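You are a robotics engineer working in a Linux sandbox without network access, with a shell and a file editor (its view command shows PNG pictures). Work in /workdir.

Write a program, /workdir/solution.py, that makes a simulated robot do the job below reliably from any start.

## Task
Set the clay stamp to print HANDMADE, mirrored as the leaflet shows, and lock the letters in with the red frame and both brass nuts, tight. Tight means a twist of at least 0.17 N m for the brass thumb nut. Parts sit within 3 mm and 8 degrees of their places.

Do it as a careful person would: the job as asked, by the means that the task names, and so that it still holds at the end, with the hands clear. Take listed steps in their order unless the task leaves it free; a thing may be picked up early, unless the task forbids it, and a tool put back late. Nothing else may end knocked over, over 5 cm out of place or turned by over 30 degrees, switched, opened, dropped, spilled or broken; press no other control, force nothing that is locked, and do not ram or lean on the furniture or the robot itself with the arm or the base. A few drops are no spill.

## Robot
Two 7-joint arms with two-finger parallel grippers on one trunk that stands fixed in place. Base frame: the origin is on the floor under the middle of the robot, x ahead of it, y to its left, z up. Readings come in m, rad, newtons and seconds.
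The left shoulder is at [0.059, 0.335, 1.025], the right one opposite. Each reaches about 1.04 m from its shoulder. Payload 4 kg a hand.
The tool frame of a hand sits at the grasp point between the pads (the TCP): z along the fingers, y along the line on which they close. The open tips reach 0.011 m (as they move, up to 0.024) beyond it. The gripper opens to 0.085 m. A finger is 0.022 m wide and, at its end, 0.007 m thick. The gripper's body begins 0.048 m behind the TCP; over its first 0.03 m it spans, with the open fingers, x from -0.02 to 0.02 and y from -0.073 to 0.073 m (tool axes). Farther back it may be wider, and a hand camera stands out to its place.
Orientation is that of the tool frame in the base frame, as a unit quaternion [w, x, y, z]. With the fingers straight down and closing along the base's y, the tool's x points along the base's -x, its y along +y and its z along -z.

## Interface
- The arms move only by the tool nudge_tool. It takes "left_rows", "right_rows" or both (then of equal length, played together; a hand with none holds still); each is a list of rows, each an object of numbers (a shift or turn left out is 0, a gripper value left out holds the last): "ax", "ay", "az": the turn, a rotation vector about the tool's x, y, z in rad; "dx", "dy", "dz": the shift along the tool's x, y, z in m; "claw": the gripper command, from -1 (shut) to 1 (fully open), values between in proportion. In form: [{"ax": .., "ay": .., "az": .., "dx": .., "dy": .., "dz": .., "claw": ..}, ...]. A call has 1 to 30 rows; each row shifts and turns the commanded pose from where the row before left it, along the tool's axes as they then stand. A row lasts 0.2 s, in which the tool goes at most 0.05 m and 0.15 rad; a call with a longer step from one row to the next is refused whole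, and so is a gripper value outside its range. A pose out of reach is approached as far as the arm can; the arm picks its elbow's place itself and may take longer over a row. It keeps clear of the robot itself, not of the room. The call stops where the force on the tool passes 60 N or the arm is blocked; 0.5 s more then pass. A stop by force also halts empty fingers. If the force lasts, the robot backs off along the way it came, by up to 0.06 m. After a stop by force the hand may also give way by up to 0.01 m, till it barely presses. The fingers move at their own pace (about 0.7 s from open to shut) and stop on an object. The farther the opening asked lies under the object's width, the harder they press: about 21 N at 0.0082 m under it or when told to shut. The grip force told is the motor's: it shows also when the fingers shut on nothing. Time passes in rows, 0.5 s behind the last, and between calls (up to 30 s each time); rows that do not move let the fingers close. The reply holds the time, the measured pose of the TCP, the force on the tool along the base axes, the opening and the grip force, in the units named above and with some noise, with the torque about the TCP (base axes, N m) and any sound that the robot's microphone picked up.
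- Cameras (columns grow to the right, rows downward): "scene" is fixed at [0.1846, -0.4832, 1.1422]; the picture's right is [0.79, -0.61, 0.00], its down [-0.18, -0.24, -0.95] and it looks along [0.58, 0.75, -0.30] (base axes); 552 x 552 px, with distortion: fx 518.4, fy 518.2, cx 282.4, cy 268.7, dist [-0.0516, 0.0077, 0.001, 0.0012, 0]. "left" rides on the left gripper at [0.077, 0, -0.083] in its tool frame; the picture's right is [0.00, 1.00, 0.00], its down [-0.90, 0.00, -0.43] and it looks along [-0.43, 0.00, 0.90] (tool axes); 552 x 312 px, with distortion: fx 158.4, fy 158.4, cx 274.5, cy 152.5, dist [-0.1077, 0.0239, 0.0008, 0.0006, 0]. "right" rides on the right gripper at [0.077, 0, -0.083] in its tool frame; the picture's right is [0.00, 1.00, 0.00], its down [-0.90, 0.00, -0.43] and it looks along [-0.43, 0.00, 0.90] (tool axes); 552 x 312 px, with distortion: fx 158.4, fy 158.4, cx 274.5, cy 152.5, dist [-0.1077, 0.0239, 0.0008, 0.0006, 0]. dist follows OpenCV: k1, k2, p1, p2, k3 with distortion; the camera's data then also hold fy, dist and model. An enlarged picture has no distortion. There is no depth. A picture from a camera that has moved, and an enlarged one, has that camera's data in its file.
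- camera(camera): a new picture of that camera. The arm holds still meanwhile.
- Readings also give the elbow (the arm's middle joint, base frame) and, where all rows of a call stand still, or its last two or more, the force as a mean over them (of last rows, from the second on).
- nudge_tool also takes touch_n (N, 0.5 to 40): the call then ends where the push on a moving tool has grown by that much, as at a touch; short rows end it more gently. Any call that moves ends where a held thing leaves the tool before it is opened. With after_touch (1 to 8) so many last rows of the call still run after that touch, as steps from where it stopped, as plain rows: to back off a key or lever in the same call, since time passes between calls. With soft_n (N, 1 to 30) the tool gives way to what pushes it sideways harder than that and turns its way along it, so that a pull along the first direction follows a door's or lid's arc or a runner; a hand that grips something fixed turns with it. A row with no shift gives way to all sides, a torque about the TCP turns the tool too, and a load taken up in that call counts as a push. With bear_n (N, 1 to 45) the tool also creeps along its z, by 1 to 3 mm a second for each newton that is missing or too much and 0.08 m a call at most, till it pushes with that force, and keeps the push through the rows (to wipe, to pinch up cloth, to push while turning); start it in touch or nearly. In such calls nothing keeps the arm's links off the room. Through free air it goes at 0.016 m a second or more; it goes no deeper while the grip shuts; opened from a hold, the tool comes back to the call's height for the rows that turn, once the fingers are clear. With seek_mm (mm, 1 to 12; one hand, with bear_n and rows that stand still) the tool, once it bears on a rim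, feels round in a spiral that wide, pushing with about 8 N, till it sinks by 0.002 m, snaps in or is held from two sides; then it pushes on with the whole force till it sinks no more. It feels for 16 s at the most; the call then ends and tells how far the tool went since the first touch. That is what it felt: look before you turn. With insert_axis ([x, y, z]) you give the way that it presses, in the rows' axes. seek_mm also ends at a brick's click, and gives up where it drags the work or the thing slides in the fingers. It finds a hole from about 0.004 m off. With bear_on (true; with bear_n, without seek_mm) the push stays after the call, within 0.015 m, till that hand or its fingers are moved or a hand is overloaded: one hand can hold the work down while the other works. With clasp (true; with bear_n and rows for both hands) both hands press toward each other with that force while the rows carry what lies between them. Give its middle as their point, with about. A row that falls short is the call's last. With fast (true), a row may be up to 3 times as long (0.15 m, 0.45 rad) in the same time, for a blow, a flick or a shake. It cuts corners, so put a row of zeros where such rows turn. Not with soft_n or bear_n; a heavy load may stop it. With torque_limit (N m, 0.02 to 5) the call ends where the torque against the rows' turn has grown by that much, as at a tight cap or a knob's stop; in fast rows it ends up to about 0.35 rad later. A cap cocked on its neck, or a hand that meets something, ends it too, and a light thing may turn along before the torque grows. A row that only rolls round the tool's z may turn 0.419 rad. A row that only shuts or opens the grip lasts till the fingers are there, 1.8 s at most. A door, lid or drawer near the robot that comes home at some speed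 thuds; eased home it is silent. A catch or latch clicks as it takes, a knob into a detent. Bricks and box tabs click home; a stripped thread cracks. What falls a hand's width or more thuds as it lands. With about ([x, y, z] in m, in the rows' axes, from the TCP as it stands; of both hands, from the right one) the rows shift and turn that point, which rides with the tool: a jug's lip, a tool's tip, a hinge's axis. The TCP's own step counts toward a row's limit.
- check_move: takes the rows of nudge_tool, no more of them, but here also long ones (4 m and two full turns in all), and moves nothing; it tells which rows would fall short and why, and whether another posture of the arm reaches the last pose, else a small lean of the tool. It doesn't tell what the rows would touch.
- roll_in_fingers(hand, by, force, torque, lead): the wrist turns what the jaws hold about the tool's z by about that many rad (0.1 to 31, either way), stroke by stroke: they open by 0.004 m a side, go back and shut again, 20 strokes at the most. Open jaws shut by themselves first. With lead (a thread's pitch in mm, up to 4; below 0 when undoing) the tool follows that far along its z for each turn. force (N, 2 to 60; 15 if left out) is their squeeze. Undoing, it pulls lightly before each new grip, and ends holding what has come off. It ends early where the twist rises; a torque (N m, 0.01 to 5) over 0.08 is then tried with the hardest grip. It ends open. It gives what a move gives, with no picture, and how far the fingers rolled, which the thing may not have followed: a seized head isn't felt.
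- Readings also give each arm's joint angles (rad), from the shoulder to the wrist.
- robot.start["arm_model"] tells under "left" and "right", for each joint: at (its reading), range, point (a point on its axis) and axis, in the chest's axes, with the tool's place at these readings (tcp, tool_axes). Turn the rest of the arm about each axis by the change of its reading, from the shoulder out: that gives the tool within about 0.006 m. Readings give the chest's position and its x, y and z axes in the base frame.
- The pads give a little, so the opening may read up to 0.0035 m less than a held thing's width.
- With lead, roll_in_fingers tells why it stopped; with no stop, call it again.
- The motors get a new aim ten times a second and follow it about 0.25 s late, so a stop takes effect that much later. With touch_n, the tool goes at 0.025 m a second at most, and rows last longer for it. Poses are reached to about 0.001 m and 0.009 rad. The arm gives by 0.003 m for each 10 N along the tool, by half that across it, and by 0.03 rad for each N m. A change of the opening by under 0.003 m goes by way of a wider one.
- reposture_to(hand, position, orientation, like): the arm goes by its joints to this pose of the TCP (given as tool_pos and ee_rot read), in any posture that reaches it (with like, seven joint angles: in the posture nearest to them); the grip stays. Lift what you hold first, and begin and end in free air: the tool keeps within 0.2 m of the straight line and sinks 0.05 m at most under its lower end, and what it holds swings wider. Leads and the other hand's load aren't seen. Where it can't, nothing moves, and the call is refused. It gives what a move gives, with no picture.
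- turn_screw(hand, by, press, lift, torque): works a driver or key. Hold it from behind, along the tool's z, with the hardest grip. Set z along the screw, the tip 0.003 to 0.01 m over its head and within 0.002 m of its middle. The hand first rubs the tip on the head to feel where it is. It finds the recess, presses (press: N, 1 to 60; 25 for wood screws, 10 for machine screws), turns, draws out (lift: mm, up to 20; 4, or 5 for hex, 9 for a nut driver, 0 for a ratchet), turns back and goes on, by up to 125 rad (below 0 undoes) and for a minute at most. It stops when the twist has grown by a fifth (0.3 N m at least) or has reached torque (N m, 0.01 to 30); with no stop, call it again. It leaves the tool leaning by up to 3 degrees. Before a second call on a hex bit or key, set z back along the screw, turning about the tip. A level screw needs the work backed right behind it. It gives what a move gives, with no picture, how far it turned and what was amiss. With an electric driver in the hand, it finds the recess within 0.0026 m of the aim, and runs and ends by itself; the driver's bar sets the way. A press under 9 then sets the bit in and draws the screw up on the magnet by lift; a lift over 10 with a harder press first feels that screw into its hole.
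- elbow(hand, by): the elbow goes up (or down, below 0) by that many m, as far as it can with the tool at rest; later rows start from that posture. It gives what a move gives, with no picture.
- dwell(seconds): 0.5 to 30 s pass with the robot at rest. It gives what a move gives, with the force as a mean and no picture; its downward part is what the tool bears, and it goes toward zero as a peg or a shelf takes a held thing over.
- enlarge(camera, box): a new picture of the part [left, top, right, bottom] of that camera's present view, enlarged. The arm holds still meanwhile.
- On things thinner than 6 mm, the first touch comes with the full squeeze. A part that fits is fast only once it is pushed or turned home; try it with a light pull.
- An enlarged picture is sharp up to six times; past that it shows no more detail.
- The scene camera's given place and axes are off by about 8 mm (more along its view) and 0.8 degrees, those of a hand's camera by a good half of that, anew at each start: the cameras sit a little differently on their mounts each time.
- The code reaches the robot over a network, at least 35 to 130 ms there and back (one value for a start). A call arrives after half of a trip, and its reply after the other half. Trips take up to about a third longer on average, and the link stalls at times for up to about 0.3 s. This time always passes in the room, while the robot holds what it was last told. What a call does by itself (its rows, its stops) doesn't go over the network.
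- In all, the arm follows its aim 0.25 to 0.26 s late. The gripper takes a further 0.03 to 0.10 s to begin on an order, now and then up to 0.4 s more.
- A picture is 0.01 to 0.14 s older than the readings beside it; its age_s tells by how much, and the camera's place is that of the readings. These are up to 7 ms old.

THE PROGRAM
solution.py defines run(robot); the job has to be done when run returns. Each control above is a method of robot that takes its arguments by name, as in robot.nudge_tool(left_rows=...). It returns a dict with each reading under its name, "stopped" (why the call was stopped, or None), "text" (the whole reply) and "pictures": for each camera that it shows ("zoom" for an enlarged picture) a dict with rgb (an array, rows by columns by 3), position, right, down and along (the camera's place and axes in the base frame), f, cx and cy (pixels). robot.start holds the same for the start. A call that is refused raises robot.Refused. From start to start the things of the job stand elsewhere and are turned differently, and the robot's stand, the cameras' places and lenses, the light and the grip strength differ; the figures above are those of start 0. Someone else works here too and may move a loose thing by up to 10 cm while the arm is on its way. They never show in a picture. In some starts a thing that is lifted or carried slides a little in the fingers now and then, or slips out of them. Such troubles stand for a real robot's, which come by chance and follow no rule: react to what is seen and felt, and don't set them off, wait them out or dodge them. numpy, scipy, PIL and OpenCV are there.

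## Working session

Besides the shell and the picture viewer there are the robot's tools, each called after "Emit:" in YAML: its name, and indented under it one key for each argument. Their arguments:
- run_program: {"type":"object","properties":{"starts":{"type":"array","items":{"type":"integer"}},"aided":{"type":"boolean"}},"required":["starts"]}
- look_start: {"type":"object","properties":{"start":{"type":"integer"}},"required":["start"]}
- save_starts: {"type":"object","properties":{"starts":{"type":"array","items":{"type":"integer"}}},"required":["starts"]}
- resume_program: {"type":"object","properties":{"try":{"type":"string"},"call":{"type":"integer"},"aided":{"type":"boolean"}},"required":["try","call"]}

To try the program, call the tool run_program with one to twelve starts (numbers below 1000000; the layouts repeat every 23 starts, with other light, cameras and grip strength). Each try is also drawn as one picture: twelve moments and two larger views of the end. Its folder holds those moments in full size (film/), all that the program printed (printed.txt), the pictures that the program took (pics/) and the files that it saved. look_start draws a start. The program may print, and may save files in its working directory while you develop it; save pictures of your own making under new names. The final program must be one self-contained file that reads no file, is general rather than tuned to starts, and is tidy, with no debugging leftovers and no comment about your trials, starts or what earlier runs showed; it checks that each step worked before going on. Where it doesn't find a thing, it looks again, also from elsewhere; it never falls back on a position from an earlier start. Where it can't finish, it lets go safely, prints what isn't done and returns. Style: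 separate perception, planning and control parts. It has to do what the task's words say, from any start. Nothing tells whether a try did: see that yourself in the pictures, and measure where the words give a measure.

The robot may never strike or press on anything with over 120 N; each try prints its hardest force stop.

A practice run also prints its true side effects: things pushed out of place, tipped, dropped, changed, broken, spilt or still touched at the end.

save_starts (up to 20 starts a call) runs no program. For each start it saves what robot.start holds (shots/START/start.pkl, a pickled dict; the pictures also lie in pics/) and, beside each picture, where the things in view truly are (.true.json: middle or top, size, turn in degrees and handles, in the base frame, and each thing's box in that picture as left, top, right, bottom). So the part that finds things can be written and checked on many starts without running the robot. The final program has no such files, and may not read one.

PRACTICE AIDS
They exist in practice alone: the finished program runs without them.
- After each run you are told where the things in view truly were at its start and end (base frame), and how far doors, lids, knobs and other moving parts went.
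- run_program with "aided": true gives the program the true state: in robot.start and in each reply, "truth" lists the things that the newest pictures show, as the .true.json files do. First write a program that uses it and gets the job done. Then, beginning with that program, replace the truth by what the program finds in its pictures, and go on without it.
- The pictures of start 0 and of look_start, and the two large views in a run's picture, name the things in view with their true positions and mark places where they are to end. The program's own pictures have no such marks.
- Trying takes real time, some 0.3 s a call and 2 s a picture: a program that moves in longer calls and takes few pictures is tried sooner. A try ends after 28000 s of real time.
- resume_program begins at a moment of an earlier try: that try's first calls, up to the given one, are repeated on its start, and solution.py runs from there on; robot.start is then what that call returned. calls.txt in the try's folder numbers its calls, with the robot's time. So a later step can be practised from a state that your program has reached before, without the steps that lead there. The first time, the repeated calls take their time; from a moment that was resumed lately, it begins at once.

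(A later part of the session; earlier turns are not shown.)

```bash
cd /workdir; python3 -c "
import json,pickle,numpy as np
for s in range(32):
    th={}
    L=[]
    for c in ['scene','left','right']:
        t=json.load(open(f'shots/{s}/pics/000_{c}.true.json'))['things']
        for x in t:
            if 'size' not in x: 
                print('      ??',c,x); continue
            k=(x['name'],tuple(x['centre']))
            th[k]=x
    d=pickle.load(open(f'shots/{s}/start.pkl','rb'))
    print('---',s,d['left_tool_pos'],d['right_tool_pos'],d['pictures']['scene']['position'], d['pictures']['left']['f'],d['pictures']['scene']['f'])
    print('   ',' | '.join(f\"{x['name'].split()[-1]} {x['centre'][0]},{x['centre'][1]},{x['centre'][2]} {x['yaw']}\" for k,x in sorted(th.items()) if 'letter' not in k[0]))
    if s>4: print('    ',' '.join(f\"{x['name'][7]}({x['yaw']:.0f})\" for k,x in sorted(th.items(),key=lambda kv:(kv[0][1][1])) if 'letter' in k[0]))
" | cut -c1-260
```

```text
--- 0 [0.4793, 0.256, 1.0718] [0.4462, -0.1107, 1.0348] [ 0.1846 -0.4832  1.1422] 158.4 518.4
    nut 0.681,0.294,0.746 -80.0 | nut 0.734,-0.086,0.746 -65.0 | carton 0.64,-0.218,0.749 -2.0 | frame 0.854,0.153,0.756 -85.0 | holder 0.742,0.081,0.755 -82.0 | tray 0.595,0.115,0.745 -92.0
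--- 1 [0.5516, 0.2982, 0.9865] [0.5283, -0.1273, 1.0161] [ 0.0057 -0.8211  1.1817] 158.4 712.7
    nut 0.649,0.255,0.746 -114.0 | nut 0.747,-0.063,0.746 -74.0 | carton 0.64,-0.218,0.749 -2.0 | frame 0.868,0.088,0.756 -94.0 | holder 0.733,0.132,0.755 -92.0 | tray 0.586,0.05,0.745 -89.0
--- 2 [0.5456, 0.3095, 0.9881] [0.513, -0.179, 1.0341] [ 0.3068 -0.6194  1.1591] 158.4 587.9
    nut 0.742,-0.114,0.746 -90.0 | nut 0.813,0.222,0.746 -94.0 | carton 0.64,-0.218,0.749 -2.0 | frame 0.819,0.046,0.756 -84.0 | holder 0.724,0.092,0.755 -89.0 | tray 0.606,0.132,0.745 -90.0
--- 3 [0.547, 0.3348, 0.9959] [0.4408, -0.1309, 1.0796] [ 0.3699 -0.5782  1.2174] 158.4 514.4
    nut 0.637,-0.077,0.746 -100.0 | nut 0.791,0.315,0.746 -107.0 | carton 0.64,-0.218,0.749 -2.0 | frame 0.844,0.104,0.756 -82.0 | holder 0.741,0.092,0.755 -82.0 | tray 0.594,0.11,0.745 -93.0
--- 4 [0.4896, 0.3064, 1.0028] [0.4514, -0.089, 1.0522] [ 0.3564 -0.5888  1.218 ] 158.4 492.9
    nut 0.721,-0.109,0.746 -64.0 | nut 0.733,0.299,0.746 -95.0 | carton 0.64,-0.218,0.749 -2.0 | frame 0.848,0.042,0.756 -106.0 | holder 0.738,0.079,0.755 -86.0 | tray 0.602,0.152,0.745 -89.0
      ?? scene {'name': 'brown mailer left inner wall', 'centre': [0.647, -0.314, 0.741], 'handles': [[0.647, -0.295, 0.741]], 'moves': 'turns', 'axis': [1.0, 0.0, 0.0], 'pivot': [0.647, -0.34, 0.741], 'now': 0.0, 'shut_open': [90.0, 0.0], 'box': [332, 540, 41
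      ?? scene {'name': 'brown mailer left front ear', 'centre': [0.566, -0.377, 0.741], 'handles': [[0.57, -0.357, 0.741]], 'moves': 'turns', 'axis': [1.0, 0.0, 0.0], 'pivot': [0.564, -0.401, 0.741], 'now': -0.0, 'shut_open': [90.0, 0.0]}
      ?? left {'name': 'brown mailer left inner wall', 'centre': [0.647, -0.314, 0.741], 'handles': [[0.647, -0.295, 0.741]], 'moves': 'turns', 'axis': [1.0, 0.0, 0.0], 'pivot': [0.647, -0.34, 0.741], 'now': 0.0, 'shut_open': [90.0, 0.0], 'box': [-13, 142, 52,
      ?? left {'name': 'brown mailer left front ear', 'centre': [0.566, -0.377, 0.741], 'handles': [[0.57, -0.357, 0.741]], 'moves': 'turns', 'axis': [1.0, 0.0, 0.0], 'pivot': [0.564, -0.401, 0.741], 'now': -0.0, 'shut_open': [90.0, 0.0], 'box': [-108, 115, -2
      ?? right {'name': 'brown mailer left inner wall', 'centre': [0.647, -0.314, 0.741], 'handles': [[0.647, -0.295, 0.741]], 'moves': 'turns', 'axis': [1.0, 0.0, 0.0], 'pivot': [0.647, -0.34, 0.741], 'now': 0.0, 'shut_open': [90.0, 0.0], 'box': [198, 151, 22
      ?? right {'name': 'brown mailer left front ear', 'centre': [0.566, -0.377, 0.741], 'handles': [[0.57, -0.357, 0.741]], 'moves': 'turns', 'axis': [1.0, 0.0, 0.0], 'pivot': [0.564, -0.401, 0.741], 'now': -0.0, 'shut_open': [90.0, 0.0], 'box': [167, 128, 19
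--- 5 [0.5361, 0.3767, 1.005] [0.5202, -0.1578, 0.986] [ 0.4697 -0.6206  1.2069] 158.4 518.6
    nut 0.636,0.288,0.746 -82.0 | nut 0.736,-0.078,0.746 -109.0 | carton 0.64,-0.218,0.749 -2.0 | frame 0.832,0.082,0.756 -89.0 | holder 0.749,0.138,0.755 -94.0
     d(96) a(-83) e(-91) m(-90) h(-85) a(-92) d(89) t(-93) n(-86)
      ?? scene {'name': 'brown mailer left inner wall', 'centre': [0.647, -0.314, 0.741], 'handles': [[0.647, -0.295, 0.741]], 'moves': 'turns', 'axis': [1.0, 0.0, 0.0], 'pivot': [0.647, -0.34, 0.741], 'now': 0.0, 'shut_open': [90.0, 0.0], 'box': [329, 512, 45
      ?? scene {'name': 'brown mailer left front ear', 'centre': [0.566, -0.377, 0.741], 'handles': [[0.57, -0.357, 0.741]], 'moves': 'turns', 'axis': [1.0, 0.0, 0.0], 'pivot': [0.564, -0.401, 0.741], 'now': -0.0, 'shut_open': [90.0, 0.0]}
      ?? left {'name': 'brown mailer left inner wall', 'centre': [0.647, -0.314, 0.741], 'handles': [[0.647, -0.295, 0.741]], 'moves': 'turns', 'axis': [1.0, 0.0, 0.0], 'pivot': [0.647, -0.34, 0.741], 'now': 0.0, 'shut_open': [90.0, 0.0], 'box': [87, 154, 115,
      ?? left {'name': 'brown mailer left front ear', 'centre': [0.566, -0.377, 0.741], 'handles': [[0.57, -0.357, 0.741]], 'moves': 'turns', 'axis': [1.0, 0.0, 0.0], 'pivot': [0.564, -0.401, 0.741], 'now': -0.0, 'shut_open': [90.0, 0.0], 'box': [59, 138, 84, 
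      ?? right {'name': 'brown mailer left inner wall', 'centre': [0.647, -0.314, 0.741], 'handles': [[0.647, -0.295, 0.741]], 'moves': 'turns', 'axis': [1.0, 0.0, 0.0], 'pivot': [0.647, -0.34, 0.741], 'now': 0.0, 'shut_open': [90.0, 0.0], 'box': [202, 148, 22
      ?? right {'name': 'brown mailer left front ear', 'centre': [0.566, -0.377, 0.741], 'handles': [[0.57, -0.357, 0.741]], 'moves': 'turns', 'axis': [1.0, 0.0, 0.0], 'pivot': [0.564, -0.401, 0.741], 'now': -0.0, 'shut_open': [90.0, 0.0], 'box': [174, 127, 19
--- 6 [0.47, 0.273, 1.0563] [0.5172, -0.1666, 1.0008] [ 0.4165 -0.6277  1.1649] 158.4 508.0
    nut 0.65,-0.108,0.746 -93.0 | nut 0.735,0.303,0.746 -65.0 | carton 0.64,-0.218,0.749 -2.0 | frame 0.836,0.028,0.756 -98.0 | holder 0.749,0.135,0.755 -90.0
     a(-92) d(87) m(-99) e(-100) h(-94) d(80) a(-101) n(-95) t(-102)
--- 7 [0.5166, 0.2757, 1.0605] [0.4513, -0.088, 1.0496] [ 0.2928 -0.5665  1.1013] 158.4 498.9
    nut 0.626,0.31,0.746 -63.0 | nut 0.687,-0.075,0.746 -69.0 | carton 0.64,-0.218,0.749 -2.0 | frame 0.866,0.155,0.756 -88.0 | holder 0.737,0.103,0.755 -94.0 | tray 0.601,0.104,0.745 -92.0
     a(-87) d(92) m(-94) e(-95) k(-88) h(-89) d(85) a(-96) n(-90) t(-97)
--- 8 [0.4745, 0.2651, 1.0596] [0.4393, -0.1361, 1.0687] [ 0.355  -0.6048  1.1476] 158.4 504.5
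    nut 0.673,0.304,0.746 -99.0 | nut 0.737,-0.082,0.746 -103.0 | carton 0.64,-0.218,0.749 -2.0 | frame 0.837,0.201,0.756 -91.0 | holder 0.753,0.129,0.755 -84.0 | tray 0.611,0.126,0.745 -88.0
     d(96) a(-83) e(-91) m(-90) h(-85) k(-84) a(-92) d(89) t(-93) n(-86)
--- 9 [0.4872, 0.2407, 1.0224] [0.4435, -0.1214, 1.0676] [ 0.6475 -0.6669  1.2325] 158.4 486.0
    nut 0.65,0.291,0.746 -103.0 | nut 0.72,-0.122,0.746 -68.0 | carton 0.64,-0.218,0.749 -2.0 | frame 0.854,0.105,0.756 -82.0 | holder 0.751,0.113,0.755 -82.0 | tray 0.6,0.108,0.745 -88.0
     d(96) a(-83) e(-91) m(-90) h(-85) k(-84) a(-92) d(89) t(-93) n(-86)
--- 10 [0.558, 0.2867, 0.98] [0.5367, -0.0858, 1.0112] [ 0.0375 -1.2253  1.4727] 158.4 712.7
    nut 0.7,-0.105,0.746 -117.0 | nut 0.754,0.309,0.746 -108.0 | carton 0.64,-0.218,0.749 -2.0 | frame 0.856,0.139,0.756 -104.0 | holder 0.738,0.138,0.755 -84.0 | tray 0.601,0.108,0.745 -87.0
     d(97) a(-82) e(-90) m(-89) h(-84) k(-83) a(-91) d(90) t(-92) n(-85)
--- 11 [0.4891, 0.2364, 1.0036] [0.5288, -0.1252, 0.9767] [ 0.2947 -0.5595  1.1395] 158.4 541.0
    nut 0.734,0.307,0.746 -111.0 | nut 0.739,-0.108,0.746 -73.0 | carton 0.64,-0.218,0.749 -2.0 | frame 0.857,0.081,0.756 -90.0 | holder 0.747,0.116,0.755 -96.0 | tray 0.605,0.015,0.745 -95.0
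     a(-90) d(89) m(-97) e(-98) k(-91) h(-92) d(82) a(-99) n(-93) t(-100)
      ?? scene {'name': 'brown mailer left inner wall', 'centre': [0.647, -0.314, 0.741], 'handles': [[0.647, -0.295, 0.741]], 'moves': 'turns', 'axis': [1.0, 0.0, 0.0], 'pivot': [0.647, -0.34, 0.741], 'now': 0.0, 'shut_open': [90.0, 0.0], 'box': [347, 459, 43
      ?? scene {'name': 'brown mailer left wall top', 'centre': [0.647, -0.342, 0.741], 'moves': 'turns', 'axis': [1.0, 0.0, 0.0], 'pivot': [0.647, -0.345, 0.741], 'now': 0.0, 'shut_open': [90.0, 0.0], 'box': [369, 479, 438, 510]}
      ?? left {'name': 'brown mailer left inner wall', 'centre': [0.647, -0.314, 0.741], 'handles': [[0.647, -0.295, 0.741]], 'moves': 'turns', 'axis': [1.0, 0.0, 0.0], 'pivot': [0.647, -0.34, 0.741], 'now': 0.0, 'shut_open': [90.0, 0.0], 'box': [86, 150, 115,
      ?? left {'name': 'brown mailer left wall top', 'centre': [0.647, -0.342, 0.741], 'moves': 'turns', 'axis': [1.0, 0.0, 0.0], 'pivot': [0.647, -0.345, 0.741], 'now': 0.0, 'shut_open': [90.0, 0.0]}
      ?? right {'name': 'brown mailer left inner wall', 'centre': [0.647, -0.314, 0.741], 'handles': [[0.647, -0.295, 0.741]], 'moves': 'turns', 'axis': [1.0, 0.0, 0.0], 'pivot': [0.647, -0.34, 0.741], 'now': 0.0, 'shut_open': [90.0, 0.0], 'box': [192, 147, 21
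      ?? right {'name': 'brown mailer left wall top', 'centre': [0.647, -0.342, 0.741], 'moves': 'turns', 'axis': [1.0, 0.0, 0.0], 'pivot': [0.647, -0.345, 0.741], 'now': 0.0, 'shut_open': [90.0, 0.0], 'box': [190, 147, 200, 183]}
--- 12 [0.4807, 0.2534, 1.07] [0.5257, -0.1352, 1.0069] [ 0.1485 -0.883   1.3443] 158.4 704.2
    nut 0.745,0.317,0.746 -93.0 | nut 0.815,-0.052,0.746 -84.0 | carton 0.64,-0.218,0.749 -2.0 | frame 0.824,0.111,0.756 -96.0 | holder 0.734,0.117,0.755 -87.0
     a(-89) d(90) m(-96) e(-97) h(-91) d(83) a(-98) n(-92) t(-99)
--- 13 [0.5228, 0.3463, 1.0198] [0.4437, -0.1212, 1.0491] [ 0.4468 -0.5915  1.1962] 158.4 496.1
    nut 0.635,0.3,0.746 -121.0 | nut 0.724,-0.048,0.746 -96.0 | carton 0.64,-0.218,0.749 -2.0 | frame 0.837,0.053,0.756 -91.0 | holder 0.759,0.132,0.755 -92.0 | tray 0.601,0.114,0.745 -97.0
     a(-92) d(87) m(-99) e(-100) k(-93) h(-94) d(80) a(-101) n(-95) t(-102)
--- 14 [0.4963, 0.3213, 0.9764] [0.4518, -0.0845, 1.0539] [ 0.3953 -0.6545  1.0581] 158.4 499.1
    nut 0.665,-0.096,0.746 -124.0 | nut 0.757,0.294,0.746 -94.0 | carton 0.64,-0.218,0.749 -2.0 | frame 0.85,0.139,0.756 -109.0 | holder 0.74,0.082,0.755 -93.0 | tray 0.593,0.149,0.745 -87.0
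     d(97) a(-82) e(-90) m(-89) h(-84) k(-83) a(-91) d(90) t(-92) n(-85)
--- 15 [0.5009, 0.3771, 0.9795] [0.45, -0.0935, 1.0546] [ 0.2572 -0.4884  1.229 ] 158.4 483.5
    nut 0.609,0.286,0.746 -95.0 | nut 0.666,-0.076,0.746 -124.0 | carton 0.64,-0.218,0.749 -2.0 | frame 0.837,0.142,0.756 -97.0 | holder 0.751,0.127,0.755 -89.0 | tray 0.603,0.106,0.745 -88.0
     d(96) a(-83) e(-91) m(-90) h(-85) k(-84) a(-92) d(89) t(-93) n(-86)
--- 16 [0.521, 0.3489, 1.0159] [0.4412, -0.1297, 1.0786] [ 0.5102 -0.6014  1.2395] 158.4 530.5
    nut 0.694,-0.121,0.746 -104.0 | nut 0.757,0.304,0.746 -97.0 | carton 0.64,-0.218,0.749 -2.0 | frame 0.832,0.191,0.756 -96.0 | holder 0.742,0.125,0.755 -92.0 | tray 0.611,0.078,0.745 -96.0
     a(-91) d(88) m(-98) e(-99) k(-92) h(-93) d(81) a(-100) n(-94) t(-101)
--- 17 [0.4763, 0.2618, 1.0864] [0.4528, -0.0805, 1.0762] [ 0.6117 -0.6598  1.244 ] 158.4 490.3
    nut 0.649,0.295,0.746 -62.0 | nut 0.723,-0.129,0.746 -84.0 | carton 0.64,-0.218,0.749 -2.0 | frame 0.834,0.053,0.756 -83.0 | holder 0.734,0.106,0.755 -94.0 | tray 0.597,0.098,0.745 -86.0
     d(98) a(-81) e(-89) m(-88) h(-83) k(-82) a(-90) d(91) t(-91) n(-84)
--- 18 [0.5261, 0.341, 0.9934] [0.4467, -0.1085, 1.0438] [ 0.6603 -0.6485  1.2153] 158.4 500.6
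    nut 0.644,-0.069,0.746 -79.0 | nut 0.754,0.314,0.746 -94.0 | carton 0.64,-0.218,0.749 -2.0 | frame 0.845,0.111,0.756 -93.0 | holder 0.745,0.093,0.755 -92.0 | tray 0.61,0.123,0.745 -96.0
     a(-91) d(88) m(-98) e(-99) k(-92) h(-93) d(81) a(-100) n(-94) t(-101)
--- 19 [0.4648, 0.282, 1.0268] [0.3727, -0.05, 1.0532] [ 0.3169 -0.6176  1.2477] 158.4 477.7
    nut 0.746,0.313,0.746 -79.0 | nut 0.774,-0.089,0.746 -94.0 | carton 0.64,-0.218,0.749 -2.0 | frame 0.863,0.111,0.756 -58.0 | holder 0.725,0.122,0.755 -92.0 | tray 0.596,0.125,0.745 -91.0
     a(-86) d(93) m(-93) e(-94) k(-87) h(-88) d(86) a(-95) n(-89) t(-96)
--- 20 [0.4555, 0.2963, 1.0671] [0.5305, -0.1168, 1.028] [ 0.3068 -0.5918  1.067 ] 158.4 499.3
    nut 0.68,0.286,0.746 -66.0 | nut 0.701,-0.095,0.746 -58.0 | carton 0.64,-0.218,0.749 -2.0 | frame 0.852,0.08,0.756 -82.0 | holder 0.726,0.082,0.755 -91.0 | tray 0.592,0.097,0.745 -89.0
     d(95) a(-84) e(-92) m(-91) h(-86) k(-85) a(-93) d(88) t(-94) n(-87)
--- 21 [0.4645, 0.2823, 1.0432] [0.5304, -0.1181, 0.9968] [ 0.3713 -0.6426  1.0988] 158.4 496.9
    nut 0.655,-0.093,0.746 -102.0 | nut 0.857,0.265,0.746 -93.0 | carton 0.64,-0.218,0.749 -2.0 | frame 0.848,0.033,0.756 -85.0 | holder 0.729,0.128,0.755 -86.0 | tray 0.591,0.179,0.745 -89.0
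     d(95) a(-84) e(-92) m(-91) h(-86) k(-85) a(-93) d(88) t(-94) n(-87)
--- 22 [0.4726, 0.2672, 1.0853] [0.4401, -0.1323, 1.0654] [ 0.5328 -0.6407  1.2259] 158.4 501.3
    nut 0.733,-0.076,0.746 -109.0 | nut 0.756,0.282,0.746 -72.0 | carton 0.64,-0.218,0.749 -2.0 | frame 0.86,0.106,0.756 -75.0 | holder 0.739,0.098,0.755 -88.0 | tray 0.6,0.097,0.745 -84.0
     d(100) a(-79) e(-87) m(-86) h(-81) k(-80) a(-88) d(93) t(-89) n(-82)
--- 23 [0.4756, 0.263, 1.0324] [0.4496, -0.0958, 1.0672] [ 0.1856 -0.4775  1.1441] 158.4 515.5
    nut 0.681,0.294,0.746 -80.0 | nut 0.734,-0.086,0.746 -65.0 | carton 0.64,-0.218,0.749 -2.0 | frame 0.854,0.153,0.756 -85.0 | holder 0.742,0.081,0.755 -82.0 | tray 0.595,0.115,0.745 -92.0
     a(-87) d(92) m(-94) e(-95) k(-88) h(-89) d(85) a(-96) n(-90) t(-97)
--- 24 [0.5243, 0.3747, 0.9981] [0.4324, -0.1565, 1.0522] [ 0.441  -0.6122  1.2256] 158.4 511.3
    nut 0.649,0.255,0.746 -114.0 | nut 0.747,-0.063,0.746 -74.0 | carton 0.64,-0.218,0.749 -2.0 | frame 0.868,0.088,0.756 -94.0 | holder 0.733,0.132,0.755 -92.0 | tray 0.586,0.05,0.745 -89.0
     d(95) a(-84) e(-92) m(-91) h(-86) k(-85) a(-93) d(88) t(-94) n(-87)
--- 25 [0.4675, 0.2774, 1.069] [0.4512, -0.0878, 1.0541] [ 0.1695 -0.4846  1.2153] 158.4 579.8
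    nut 0.742,-0.114,0.746 -90.0 | nut 0.813,0.222,0.746 -93.0 | carton 0.64,-0.218,0.749 -2.0 | frame 0.819,0.046,0.756 -84.0 | holder 0.724,0.092,0.755 -89.0 | tray 0.606,0.133,0.745 -90.0
     d(94) a(-85) m(-92) e(-93) h(-87) k(-86) a(-94) d(87) n(-88) t(-95)
--- 26 [0.4587, 0.2913, 1.0618] [0.4513, -0.0874, 1.0395] [-0.0043 -0.7968  1.1055] 158.4 712.7
    nut 0.637,-0.077,0.746 -100.0 | nut 0.79,0.315,0.746 -107.0 | carton 0.64,-0.218,0.749 -2.0 | frame 0.844,0.104,0.756 -82.0 | holder 0.741,0.092,0.755 -82.0 | tray 0.594,0.111,0.745 -93.0
     a(-88) d(91) m(-95) e(-96) k(-89) h(-90) d(84) a(-97) n(-91) t(-98)
      ?? scene {'name': 'brown mailer left inner wall', 'centre': [0.647, -0.314, 0.741], 'handles': [[0.647, -0.295, 0.741]], 'moves': 'turns', 'axis': [1.0, 0.0, 0.0], 'pivot': [0.647, -0.34, 0.741], 'now': 0.0, 'shut_open': [90.0, 0.0], 'box': [366, 460, 45
      ?? scene {'name': 'brown mailer left wall top', 'centre': [0.647, -0.343, 0.741], 'moves': 'turns', 'axis': [1.0, 0.0, 0.0], 'pivot': [0.647, -0.345, 0.741], 'now': 0.0, 'shut_open': [90.0, 0.0], 'box': [387, 484, 458, 515]}
      ?? left {'name': 'brown mailer left inner wall', 'centre': [0.647, -0.314, 0.741], 'handles': [[0.647, -0.295, 0.741]], 'moves': 'turns', 'axis': [1.0, 0.0, 0.0], 'pivot': [0.647, -0.34, 0.741], 'now': 0.0, 'shut_open': [90.0, 0.0], 'box': [23, 150, 69, 
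      ?? left {'name': 'brown mailer left wall top', 'centre': [0.647, -0.343, 0.741], 'moves': 'turns', 'axis': [1.0, 0.0, 0.0], 'pivot': [0.647, -0.345, 0.741], 'now': 0.0, 'shut_open': [90.0, 0.0]}
      ?? right {'name': 'brown mailer left inner wall', 'centre': [0.647, -0.314, 0.741], 'handles': [[0.647, -0.295, 0.741]], 'moves': 'turns', 'axis': [1.0, 0.0, 0.0], 'pivot': [0.647, -0.34, 0.741], 'now': 0.0, 'shut_open': [90.0, 0.0], 'box': [188, 145, 21
      ?? right {'name': 'brown mailer left wall top', 'centre': [0.647, -0.343, 0.741], 'moves': 'turns', 'axis': [1.0, 0.0, 0.0], 'pivot': [0.647, -0.345, 0.741], 'now': 0.0, 'shut_open': [90.0, 0.0], 'box': [186, 145, 197, 183]}
--- 27 [0.5052, 0.3719, 1.0277] [0.5279, -0.1296, 0.9913] [ 0.1804 -0.8438  1.3697] 158.4 699.8
    nut 0.721,-0.109,0.746 -64.0 | nut 0.733,0.299,0.746 -95.0 | carton 0.64,-0.218,0.749 -2.0 | frame 0.848,0.042,0.756 -106.0 | holder 0.738,0.079,0.755 -86.0
     d(95) a(-84) e(-92) m(-91) h(-86) a(-93) d(88) t(-94) n(-87)
--- 28 [0.4674, 0.2769, 1.047] [0.4376, -0.1409, 1.0691] [ 0.296  -0.5984  1.1243] 158.4 523.7
    nut 0.636,0.288,0.746 -82.0 | nut 0.736,-0.078,0.746 -109.0 | carton 0.64,-0.218,0.749 -2.0 | frame 0.832,0.082,0.756 -89.0 | holder 0.749,0.138,0.755 -94.0 | tray 0.593,0.09,0.745 -88.0
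     d(96) a(-83) e(-91) m(-90) h(-85) k(-84) a(-92) d(89) t(-93) n(-86)
      ?? scene {'name': 'brown mailer left inner wall', 'centre': [0.647, -0.314, 0.741], 'handles': [[0.647, -0.295, 0.741]], 'moves': 'turns', 'axis': [1.0, 0.0, 0.0], 'pivot': [0.647, -0.34, 0.741], 'now': 0.0, 'shut_open': [90.0, 0.0], 'box': [291, 505, 41
      ?? left {'name': 'brown mailer left inner wall', 'centre': [0.647, -0.314, 0.741], 'handles': [[0.647, -0.295, 0.741]], 'moves': 'turns', 'axis': [1.0, 0.0, 0.0], 'pivot': [0.647, -0.34, 0.741], 'now': 0.0, 'shut_open': [90.0, 0.0], 'box': [92, 154, 120,
      ?? right {'name': 'brown mailer left inner wall', 'centre': [0.647, -0.314, 0.741], 'handles': [[0.647, -0.295, 0.741]], 'moves': 'turns', 'axis': [1.0, 0.0, 0.0], 'pivot': [0.647, -0.34, 0.741], 'now': 0.0, 'shut_open': [90.0, 0.0], 'box': [181, 147, 21
--- 29 [0.474, 0.2662, 1.077] [0.531, -0.1156, 0.9848] [ 0.4872 -0.6419  1.149 ] 158.4 482.5
    nut 0.65,-0.108,0.746 -93.0 | nut 0.735,0.303,0.746 -65.0 | carton 0.64,-0.218,0.749 -2.0 | frame 0.836,0.027,0.756 -98.0 | holder 0.749,0.135,0.755 -90.0 | tray 0.611,0.101,0.745 -97.0
     a(-92) d(87) m(-99) e(-100) k(-93) h(-94) d(80) a(-101) n(-95)
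      ?? scene {'name': 'brown mailer left inner wall', 'centre': [0.647, -0.314, 0.741], 'handles': [[0.647, -0.295, 0.741]], 'moves': 'turns', 'axis': [1.0, 0.0, 0.0], 'pivot': [0.647, -0.34, 0.741], 'now': 0.0, 'shut_open': [90.0, 0.0], 'box': [392, 436, 47
      ?? scene {'name': 'brown mailer left front ear', 'centre': [0.566, -0.377, 0.741], 'handles': [[0.57, -0.357, 0.741]], 'moves': 'turns', 'axis': [1.0, 0.0, 0.0], 'pivot': [0.564, -0.401, 0.741], 'now': -0.0, 'shut_open': [90.0, 0.0], 'box': [404, 495, 45
      ?? left {'name': 'brown mailer left inner wall', 'centre': [0.647, -0.314, 0.741], 'handles': [[0.647, -0.295, 0.741]], 'moves': 'turns', 'axis': [1.0, 0.0, 0.0], 'pivot': [0.647, -0.34, 0.741], 'now': 0.0, 'shut_open': [90.0, 0.0], 'box': [74, 158, 106,
      ?? left {'name': 'brown mailer left front ear', 'centre': [0.566, -0.377, 0.741], 'handles': [[0.57, -0.357, 0.741]], 'moves': 'turns', 'axis': [1.0, 0.0, 0.0], 'pivot': [0.564, -0.401, 0.741], 'now': -0.0, 'shut_open': [90.0, 0.0], 'box': [39, 141, 69, 
      ?? right {'name': 'brown mailer left inner wall', 'centre': [0.647, -0.314, 0.741], 'handles': [[0.647, -0.295, 0.741]], 'moves': 'turns', 'axis': [1.0, 0.0, 0.0], 'pivot': [0.647, -0.34, 0.741], 'now': 0.0, 'shut_open': [90.0, 0.0], 'box': [209, 147, 23
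      ?? right {'name': 'brown mailer left front ear', 'centre': [0.566, -0.377, 0.741], 'handles': [[0.57, -0.357, 0.741]], 'moves': 'turns', 'axis': [1.0, 0.0, 0.0], 'pivot': [0.564, -0.401, 0.741], 'now': -0.0, 'shut_open': [90.0, 0.0], 'box': [182, 125, 20
--- 30 [0.4741, 0.2657, 1.0407] [0.5146, -0.175, 1.021] [ 0.0457 -0.7769  1.3394] 158.4 712.7
    nut 0.626,0.31,0.746 -63.0 | nut 0.687,-0.075,0.746 -69.0 | carton 0.64,-0.218,0.749 -2.0 | frame 0.866,0.156,0.756 -88.0 | holder 0.737,0.103,0.755 -94.0
     a(-87) d(92) m(-94) e(-95) h(-89) d(85) a(-96) n(-90) t(-97)
      ?? scene {'name': 'brown mailer left inner wall', 'centre': [0.647, -0.314, 0.741], 'handles': [[0.647, -0.295, 0.741]], 'moves': 'turns', 'axis': [1.0, 0.0, 0.0], 'pivot': [0.647, -0.34, 0.741], 'now': 0.0, 'shut_open': [90.0, 0.0], 'box': [251, 497, 38
      ?? left {'name': 'brown mailer left inner wall', 'centre': [0.647, -0.314, 0.741], 'handles': [[0.647, -0.295, 0.741]], 'moves': 'turns', 'axis': [1.0, 0.0, 0.0], 'pivot': [0.647, -0.34, 0.741], 'now': 0.0, 'shut_open': [90.0, 0.0], 'box': [29, 151, 73, 
      ?? right {'name': 'brown mailer left inner wall', 'centre': [0.647, -0.314, 0.741], 'handles': [[0.647, -0.295, 0.741]], 'moves': 'turns', 'axis': [1.0, 0.0, 0.0], 'pivot': [0.647, -0.34, 0.741], 'now': 0.0, 'shut_open': [90.0, 0.0], 'box': [193, 167, 21
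--- 31 [0.4948, 0.3849, 1.0421] [0.4447, -0.116, 1.0356] [ 0.5383 -0.6686  1.0458] 158.4 502.5
    nut 0.674,0.304,0.746 -99.0 | nut 0.737,-0.082,0.746 -103.0 | carton 0.64,-0.218,0.749 -2.0 | frame 0.837,0.201,0.756 -91.0 | holder 0.753,0.129,0.755 -84.0
     d(96) a(-83) e(-91) m(-90) h(-85) k(-84) a(-92) d(89) t(-93) n(-86)
```

```bash
mkdir -p /workdir/dev; cd /workdir; cat > dev/base.py <<'EOF'
import numpy as np, cv2, pickle
from scipy.spatial.transform import Rotation as Rot

def quat_R(q): return Rot.from_quat([q[1],q[2],q[3],q[0]]).as_matrix()
DOWN=np.diag([-1.,1.,-1.])
def Rz(a): return Rot.from_rotvec([0,0,a]).as_matrix()
def Ry(a): return Rot.from_rotvec([0,a,0]).as_matrix()
def Rx(a): return Rot.from_rotvec([a,0,0]).as_matrix()
class Arm:
    def __init__(s,robot,side):
        s.r=robot; s.side=side; s.last=robot.start
        s.p=np.array(robot.start[side+'_tool_pos']); s.R=quat_R(robot.start[side+'_ee_rot'])
    def meas(s):
        return np.array(s.last[s.side+'_tool_pos']), quat_R(s.last[s.side+'_ee_rot'])
    def rows(s,p,R,step=0.045,turn=0.14,p0=None,R0=None):
        p0=s.p if p0 is None else p0; R0=s.R if R0 is None else R0
        rv=Rot.from_matrix(R0.T@R).as_rotvec()
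        n=max(1,int(np.ceil(np.linalg.norm(p-p0)/step)),int(np.ceil(np.linalg.norm(rv)/turn)))
        out=[]
        for i in range(n):
            Ri=R0@Rot.from_rotvec(rv*i/n).as_matrix()
            d=Ri.T@(p-p0)/n
            out.append(dict(dx=float(d[0]),dy=float(d[1]),dz=float(d[2]),ax=float(rv[0]/n),ay=float(rv[1]/n),az=float(rv[2]/n)))
        return out
    def send(s,rows,**kw):
        for i in range(0,len(rows),30):
            s.last=s.r.nudge_tool(**{s.side+'_rows':rows[i:i+30]},**kw)
            if s.last['stopped']: print('stopped',s.last['stopped']); break
        return s.last
    def go(s,p,R=None,claw=None,step=0.045,**kw):
        p=np.array(p,float); R=s.R if R is None else R
        rows=s.rows(p,R,step)
        if claw is not None: rows[0]['claw']=claw
        r=s.send(rows,**kw)
        s.p,s.R=p,R
        mp,mR=s.meas()
        print(s.side,'go',p.round(4),'err mm',((mp-p)*1e3).round(2),'rot',(Rot.from_matrix(mR@R.T).as_rotvec()*1e3).round(1),'t',r['time_s'],'F',r[s.side+'_ft_force'],'w',r[s.side+'_gripper_width'],list(r.get('pictures',{}).keys()))
        if r['stopped']: s.p,s.R=mp,mR
        return r
def proj(pic,P):
    d=np.atleast_2d(P)-pic['position']
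    x=d@pic['right'];y=d@pic['down'];z=d@pic['along']
    x=x/z;y=y/z
    if pic.get('dist') is not None:
        k1,k2,p1,p2,k3=pic['dist']; r2=x*x+y*y; g=1+k1*r2+k2*r2*r2+k3*r2**3
        x,y=x*g+2*p1*x*y+p2*(r2+2*x*x), y*g+p1*(r2+2*y*y)+2*p2*x*y
    return np.c_[pic['cx']+pic['f']*x,pic['cy']+pic.get('fy',pic['f'])*y]
def zoom(robot,cam,pic,P,half):
    u,v=proj(pic,P)[0]
    r=robot.enlarge(camera=cam,box=[int(u-half),int(v-half),int(u+half),int(v+half)])
    z=r['pictures']['zoom']
    print('zoom',cam,z['rgb'].shape,{k:v for k,v in z.items() if k!='rgb'},r.get('time_s'))
    return z
EOF
cat dev/base.py > solution.py; cat >> solution.py <<'EOF'

def run(robot):
    L=Arm(robot,'left'); R=Arm(robot,'right')
    sc=robot.start['pictures']['scene']
    r=robot.enlarge(camera='scene',box=[350,160,552,362]); print(r['text'], r.keys())
    zoom(robot,'scene',sc,[0.742,0.081,0.755],75)
    zoom(robot,'scene',sc,[0.854,0.153,0.755],75)
    zoom(robot,'scene',sc,[0.595,0.115,0.755],75)
    r=L.go([0.5,0.42,1.07]); print(r['text'])
    r=R.go([0.72,0.1,0.98])
    pic=robot.camera(camera='right')['pictures']['right']
    r=R.go([0.62,0.115,0.86])
    pic=robot.camera(camera='right')['pictures']['right']
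    zoom(robot,'right',pic,[0.595,0.115,0.775],120)
    zoom(robot,'right',pic,[0.595,0.065,0.775],46)
    r=R.go([0.78,0.081,0.86])
    pic=robot.camera(camera='right')['pictures']['right']
    zoom(robot,'right',pic,[0.742,0.081,0.755],120)
    zoom(robot,'right',pic,[0.742,0.081,0.755],46)
    zoom(robot,'right',pic,[0.757,-0.02,0.755],46)
    zoom(robot,'right',pic,[0.727,0.18,0.755],46)
    r=R.go([0.75,0.1,0.92],Ry(-0.9)@DOWN)
    pic=robot.camera(camera='right')['pictures']['right']
EOF
```

```text
(no output)
```

Emit:
run_program:
  starts: [0]
  aided: true

```text
start 0: the program ran to its end; ended at 13 s after 19 calls; force stops 0; side effects: none; picture: runs/004_start0/film.png
truly, at the start (base frame, m): type holder middle [0.742, 0.081, 0.755], turned -82.0 degrees; letter h block middle [0.565, 0.116, 0.76], turned -89.0 degrees; letter a block middle [0.567, 0.166, 0.76], turned -96.0 degrees; letter n block middle [0.629, 0.214, 0.76], turned -90.0 degrees; letter d block middle [0.562, 0.016, 0.76], turned 92.0 degrees; letter m block middle [0.624, 0.064, 0.76], turned -94.0 degrees; letter a block middle [0.622, 0.014, 0.76], turned -87.0 degrees; letter d block middle [0.627, 0.164, 0.76], turned 85.0 degrees; letter e block middle [0.564, 0.066, 0.76], turned -95.0 degrees; clamp frame middle [0.854, 0.153, 0.756], turned -85.0 degrees; brass thumb nut middle [0.681, 0.294, 0.746], turned -80.0 degrees; brass thumb nut middle [0.734, -0.086, 0.746], turned -65.0 degrees; letter t block middle [0.569, 0.216, 0.76], turned -97.0 degrees; brush carton middle [0.64, -0.218, 0.749], turned -2.0 degrees; letter k block middle [0.625, 0.114, 0.76], turned -88.0 degrees; type tray middle [0.595, 0.115, 0.745], turned -92.0 degrees
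truly, at the end (base frame, m): type holder middle [0.742, 0.081, 0.755], turned -82.0 degrees; letter h block middle [0.565, 0.116, 0.76], turned -89.0 degrees; letter a block middle [0.567, 0.166, 0.76], turned -96.0 degrees; letter n block middle [0.629, 0.214, 0.76], turned -90.0 degrees; letter d block middle [0.562, 0.016, 0.76], turned 92.0 degrees; letter m block middle [0.624, 0.064, 0.76], turned -94.0 degrees; letter a block middle [0.622, 0.014, 0.76], turned -87.0 degrees; letter d block middle [0.627, 0.164, 0.76], turned 85.0 degrees; letter e block middle [0.564, 0.066, 0.76], turned -95.0 degrees; clamp frame middle [0.854, 0.153, 0.756], turned -85.0 degrees; brass thumb nut middle [0.681, 0.294, 0.746], turned -80.0 degrees; brass thumb nut middle [0.734, -0.086, 0.746], turned -65.0 degrees; letter k block middle [0.625, 0.114, 0.76], turned -88.0 degrees; type tray middle [0.595, 0.115, 0.745], turned -92.0 degrees; letter t block middle [0.569, 0.216, 0.76], turned -97.0 degrees; frame rest middle [0.854, 0.153, 0.747], turned -85.0 degrees
[0.4462, -0.1108, 1.0348]
right_ee_rot: [0.0, 0.0, 1.0, 0.0]
right_ft_force: [0.4, -0.2, -0.5]
right_wrist_torque: [0.01, 0.03, 0.0]
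right_gripper_width: 0.0853
right_grip_force: 0.1
right_joint angles: [0.117, 0.398, -0.588, 1.466, 0.223, 1.342, 2.423]
right_elbow: [0.2206, -0.3156, 1.4138]
left joints allow a turn about the tool's z of: [0.524, -6.283]
chest position: [-0.0001, -0.0, 1.0248]
chest axes: [[1.0, 0.0001, 0.0], [-0.0001, 1.0, 0.0], [0.0, 0.0, 1.0]]
right go [0.72 0.1  0.98] err mm [-84.8 -67.6  16. ] rot [ 0. -2.  2.] t 4.5 F [0.2, 0.5, -0.1] w 0.0853 []
right go [0.62  0.115 0.86 ] err mm [-87.1 -68.3  16.7] rot [ 0. -2.  0.] t 6.8 F [-0.3, 0.8, -0.2] w 0.0853 []
zoom right (315, 552, 3) {'position': array([0.4561, 0.0466, 0.9595]), 'right': array([-1.6e-03,  1.0e+00,  4.0e-04]), 'down': array([0.9027, 0.0012, 0.4303]), 'along': array([ 0.4303,  0.0011, -0.9027]), 'f': 183.7, 'cx': 214.4, 'cy': 116.3, 'age_s': 0.08} None
zoom right (315, 552, 3) {'position': array([0.4562, 0.0466, 0.9595]), 'right': array([-1.6e-03,  1.0e+00,  6.0e-04]), 'down': array([0.9027, 0.0011, 0.4302]), 'along': array([ 0.4302,  0.0013, -0.9027]), 'f': 523.0, 'cx': 232.6, 'cy': 48.6, 'age_s': 0.094} None
right go [0.78  0.081 0.86 ] err mm [-87.7 -66.   15. ] rot [ 4. -8.  0.] t 9.1 F [0.5, 0.9, 0.5] w 0.0853 []
zoom right (315, 552, 3) {'position': array([0.6143, 0.0149, 0.9568]), 'right': array([-0.0013,  1.    ,  0.0028]), 'down': array([ 8.987e-01, -1.000e-04,  4.385e-01]), 'along': array([ 0.4385,  0.0031, -0.8987]), 'f': 183.1, 'cx': 219.0, 'cy': 135.9, 'age_s': 0.096} None
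zoom right (315, 552, 3) {'position': array([0.6143, 0.0149, 0.9568]), 'right': array([-0.0014,  1.    ,  0.0028]), 'down': array([ 0.8987, -0.    ,  0.4386]), 'along': array([ 0.4386,  0.0031, -0.8987]), 'f': 517.3, 'cx': 130.0, 'cy': 100.1, 'age_s': 0.086} None
zoom right (315, 552, 3) {'position': array([0.6143, 0.0149, 0.9568]), 'right': array([-0.0014,  1.    ,  0.0028]), 'down': array([ 0.8987, -0.    ,  0.4386]), 'along': array([ 0.4386,  0.0031, -0.8987]), 'f': 521.4, 'cx': 357.4, 'cy': 68.8, 'age_s': 0.089} None
zoom right (315, 552, 3) {'position': array([0.6143, 0.0149, 0.9569]), 'right': array([-0.0014,  1.    ,  0.0028]), 'down': array([ 0.8986, -0.    ,  0.4387]), 'along': array([ 0.4387,  0.0031, -0.8986]), 'f': 490.4, 'cx': -80.2, 'cy': 131.8, 'age_s': 0.079} None
right go [0.75 0.1  0.92] err mm [-84.1 -68.8  16.7] rot [-3.5 -2.3  2.7] t 13.0 F [0.6, -0.4, 1.5] w 0.0853 []
```

```bash
cd /workdir; cat runs/004_start0/printed.txt | cut -c1-400 | head -60; cat runs/004_start0/calls.txt; ls runs/004_start0 runs/004_start0/pics
```

```text
2.68 times; it has an f, cx and cy of its own dict_keys(['stopped', 'text', '2.68 times; it has an f, cx and cy of its own', 'truth', 'pictures'])
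zoom scene (552, 552, 3) {'position': array([ 0.1846, -0.4832,  1.1422]), 'right': array([ 0.7912, -0.6115,  0.    ]), 'down': array([-0.1847, -0.239 , -0.9533]), 'along': array([ 0.583 ,  0.7543, -0.302 ]), 'f': 1894.1, 'cx': 67.9, 'cy': -12.0, 'age_s': 0.067} None
zoom scene (552, 552, 3) {'position': array([ 0.1846, -0.4832,  1.1422]), 'right': array([ 0.7912, -0.6115,  0.    ]), 'down': array([-0.1847, -0.239 , -0.9533]), 'along': array([ 0.583 ,  0.7543, -0.302 ]), 'f': 1896.3, 'cx': 5.4, 'cy': 98.2, 'age_s': 0.067} None
zoom scene (552, 552, 3) {'position': array([ 0.1846, -0.4832,  1.1422]), 'right': array([ 0.7912, -0.6115,  0.    ]), 'down': array([-0.1847, -0.239 , -0.9533]), 'along': array([ 0.583 ,  0.7543, -0.302 ]), 'f': 1892.0, 'cx': 373.5, 'cy': -77.9, 'age_s': 0.081} None
left go [0.5  0.42 1.07] err mm [ 0.6  0.6 -1.1] rot [-4. -2.  0.] t 1.8 F [0.6, 0.3, 0.7] w 0.0849 []
time_s: 1.8
left_tool_pos: [0.5006, 0.4206, 1.0689]
left_ee_rot: [0.001, 0.0, 1.0, -0.002]
left_ft_force: [0.6, 0.3, 0.7]
left_wrist_torque: [0.05, 0.05, 0.0]
left_gripper_width: 0.0849
left_grip_force: 0.2
left_joint angles: [-0.723, 0.447, -0.822, 1.356, 0.319, 1.473, 3.063]
left_elbow: [0.189, 0.451, 1.406]
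right_tool_pos: [0.4462, -0.1108, 1.0348]
right_ee_rot: [0.0, 0.0, 1.0, 0.0]
right_ft_force: [0.4, -0.2, -0.5]
right_wrist_torque: [0.01, 0.03, 0.0]
right_gripper_width: 0.0853
right_grip_force: 0.1
right_joint angles: [0.117, 0.398, -0.588, 1.466, 0.223, 1.342, 2.423]
right_elbow: [0.2206, -0.3156, 1.4138]
left joints allow a turn about the tool's z of: [0.524, -6.283]
chest position: [-0.0001, -0.0, 1.0248]
chest axes: [[1.0, 0.0001, 0.0], [-0.0001, 1.0, 0.0], [0.0, 0.0, 1.0]]
right go [0.72 0.1  0.98] err mm [-84.8 -67.6  16. ] rot [ 0. -2.  2.] t 4.5 F [0.2, 0.5, -0.1] w 0.0853 []
right go [0.62  0.115 0.86 ] err mm [-87.1 -68.3  16.7] rot [ 0. -2.  0.] t 6.8 F [-0.3, 0.8, -0.2] w 0.0853 []
zoom right (315, 552, 3) {'position': array([0.4561, 0.0466, 0.9595]), 'right': array([-1.6e-03,  1.0e+00,  4.0e-04]), 'down': array([0.9027, 0.0012, 0.4303]), 'along': array([ 0.4303,  0.0011, -0.9027]), 'f': 183.7, 'cx': 214.4, 'cy': 116.3, 'age_s': 0.08} None
zoom right (315, 552, 3) {'position': array([0.4562, 0.0466, 0.9595]), 'right': array([-1.6e-03,  1.0e+00,  6.0e-04]), 'down': array([0.9027, 0.0011, 0.4302]), 'along': array([ 0.4302,  0.0013, -0.9027]), 'f': 523.0, 'cx': 232.6, 'cy': 48.6, 'age_s': 0.094} None
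right go [0.78  0.081 0.86 ] err mm [-87.7 -66.   15. ] rot [ 4. -8.  0.] t 9.1 F [0.5, 0.9, 0.5] w 0.0853 []
zoom right (315, 552, 3) {'position': array([0.6143, 0.0149, 0.9568]), 'right': array([-0.0013,  1.    ,  0.0028]), 'down': array([ 8.987e-01, -1.000e-04,  4.385e-01]), 'along': array([ 0.4385,  0.0031, -0.8987]), 'f': 183.1, 'cx': 219.0, 'cy': 135.9, 'age_s': 0.096} None
zoom right (315, 552, 3) {'position': array([0.6143, 0.0149, 0.9568]), 'right': array([-0.0014,  1.    ,  0.0028]), 'down': array([ 0.8987, -0.    ,  0.4386]), 'along': array([ 0.4386,  0.0031, -0.8987]), 'f': 517.3, 'cx': 130.0, 'cy': 100.1, 'age_s': 0.086} None
zoom right (315, 552, 3) {'position': array([0.6143, 0.0149, 0.9568]), 'right': array([-0.0014,  1.    ,  0.0028]), 'down': array([ 0.8987, -0.    ,  0.4386]), 'along': array([ 0.4386,  0.0031, -0.8987]), 'f': 521.4, 'cx': 357.4, 'cy': 68.8, 'age_s': 0.089} None
zoom right (315, 552, 3) {'position': array([0.6143, 0.0149, 0.9569]), 'right': array([-0.0014,  1.    ,  0.0028]), 'down': array([ 0.8986, -0.    ,  0.4387]), 'along': array([ 0.4387,  0.0031, -0.8986]), 'f': 490.4, 'cx': -80.2, 'cy': 131.8, 'age_s': 0.079} None
right go [0.75 0.1  0.92] err mm [-84.1 -68.8  16.7] rot [-3.5 -2.3  2.7] t 13.0 F [0.6, -0.4, 1.5] w 0.0853 []
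1 0.1 s enlarge
2 0.1 s enlarge
3 0.2 s enlarge
4 0.3 s enlarge
5 1.8 s nudge_tool
6 4.5 s nudge_tool
7 4.5 s camera
8 6.8 s nudge_tool
9 6.9 s camera
10 7.0 s enlarge
11 7.0 s enlarge
12 9.1 s nudge_tool
13 9.2 s camera
14 9.3 s enlarge
15 9.4 s enlarge
16 9.5 s enlarge
17 9.6 s enlarge
18 13.0 s nudge_tool
19 13.1 s camera
runs/004_start0:
calls.txt
film
film.png
pics
printed.txt
solution.py

runs/004_start0/pics:
000_left.json
000_left.png
000_right.json
000_right.png
000_scene.json
000_scene.png
001_zoom.json
001_zoom.png
002_zoom.json
002_zoom.png
003_zoom.json
003_zoom.png
004_zoom.json
004_zoom.png
007_right.json
007_right.png
010_right.json
010_right.png
011_zoom.json
011_zoom.png
012_zoom.json
012_zoom.png
014_right.json
014_right.png
015_zoom.json
015_zoom.png
016_zoom.json
016_zoom.png
017_zoom.json
017_zoom.png
018_zoom.json
018_zoom.png
021_right.json
021_right.png
```

View /workdir/runs/004_start0/film.png

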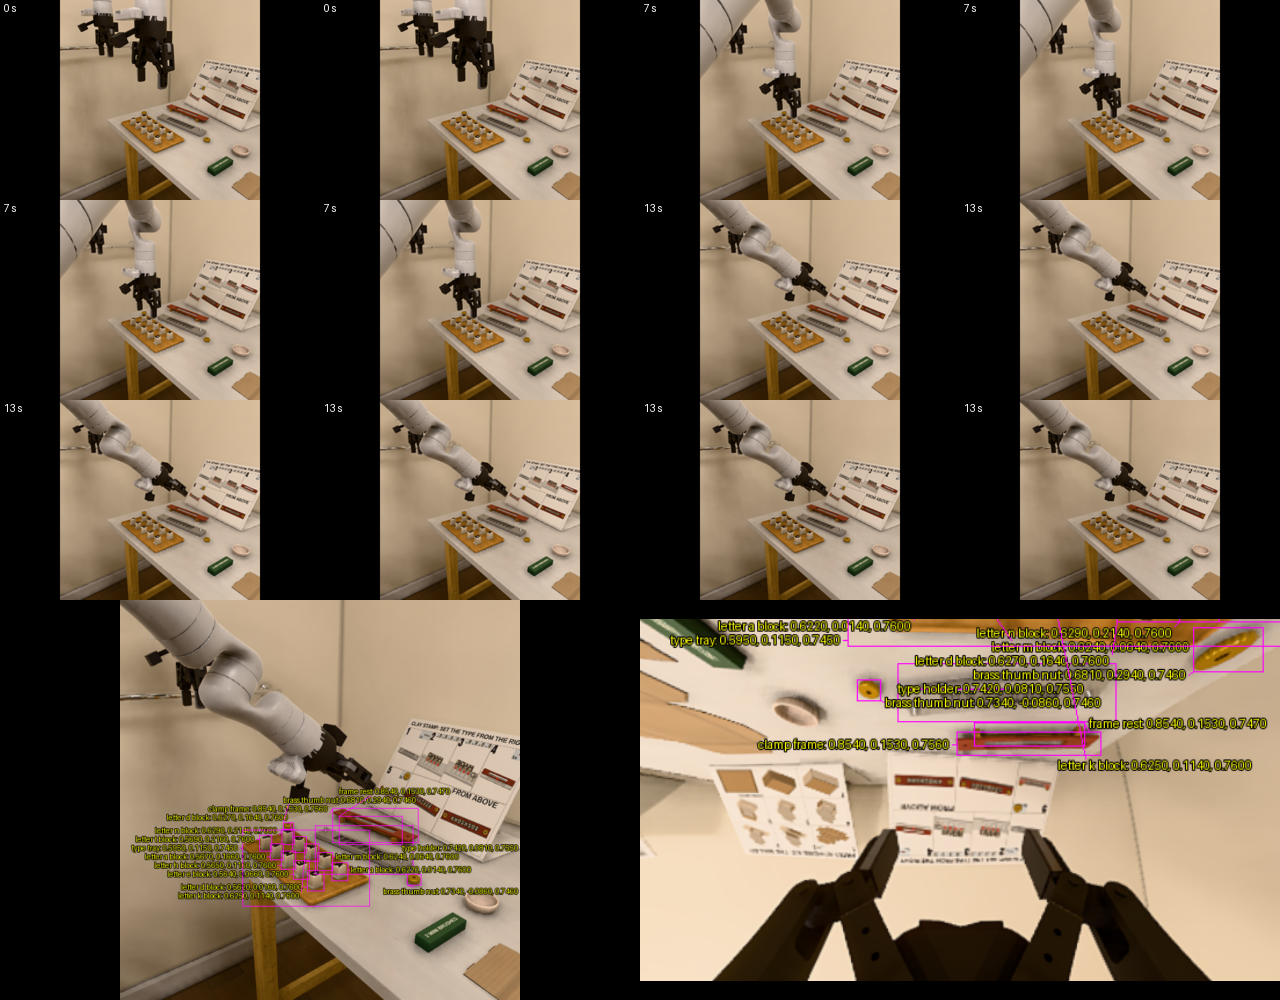

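```bash
cd /workdir; cat > dev/mont.py <<'EOF'
import sys,cv2,numpy as np
def mont(files,out,cols=2,scale=1.0):
    ims=[cv2.imread(f) if isinstance(f,str) else f for f in files]
    ims=[cv2.resize(i,None,fx=scale,fy=scale,interpolation=cv2.INTER_CUBIC if scale>1 else cv2.INTER_AREA) for i in ims]
    h=max(i.shape[0] for i in ims); w=max(i.shape[1] for i in ims)
    rows=(len(ims)+cols-1)//cols
    M=np.zeros((rows*h,cols*w,3),np.uint8)
    for k,i in enumerate(ims):
        M[k//cols*h:k//cols*h+i.shape[0],k%cols*w:k%cols*w+i.shape[1]]=i
    cv2.imwrite(out,M)
if __name__=='__main__':
    mont(sys.argv[4:],sys.argv[1],int(sys.argv[2]),float(sys.argv[3]))
EOF
cd runs/004_start0/pics; python3 /workdir/dev/mont.py /tmp/m.png 2 1.3 001_zoom.png 002_zoom.png 003_zoom.png 004_zoom.png;  python3 /workdir/dev/mont.py /tmp/m2.png 2 1.3 011_zoom.png 012_zoom.png 015_zoom.png 016_zoom.png 017_zoom.png 018_zoom.png
```

```text
(no output)
```

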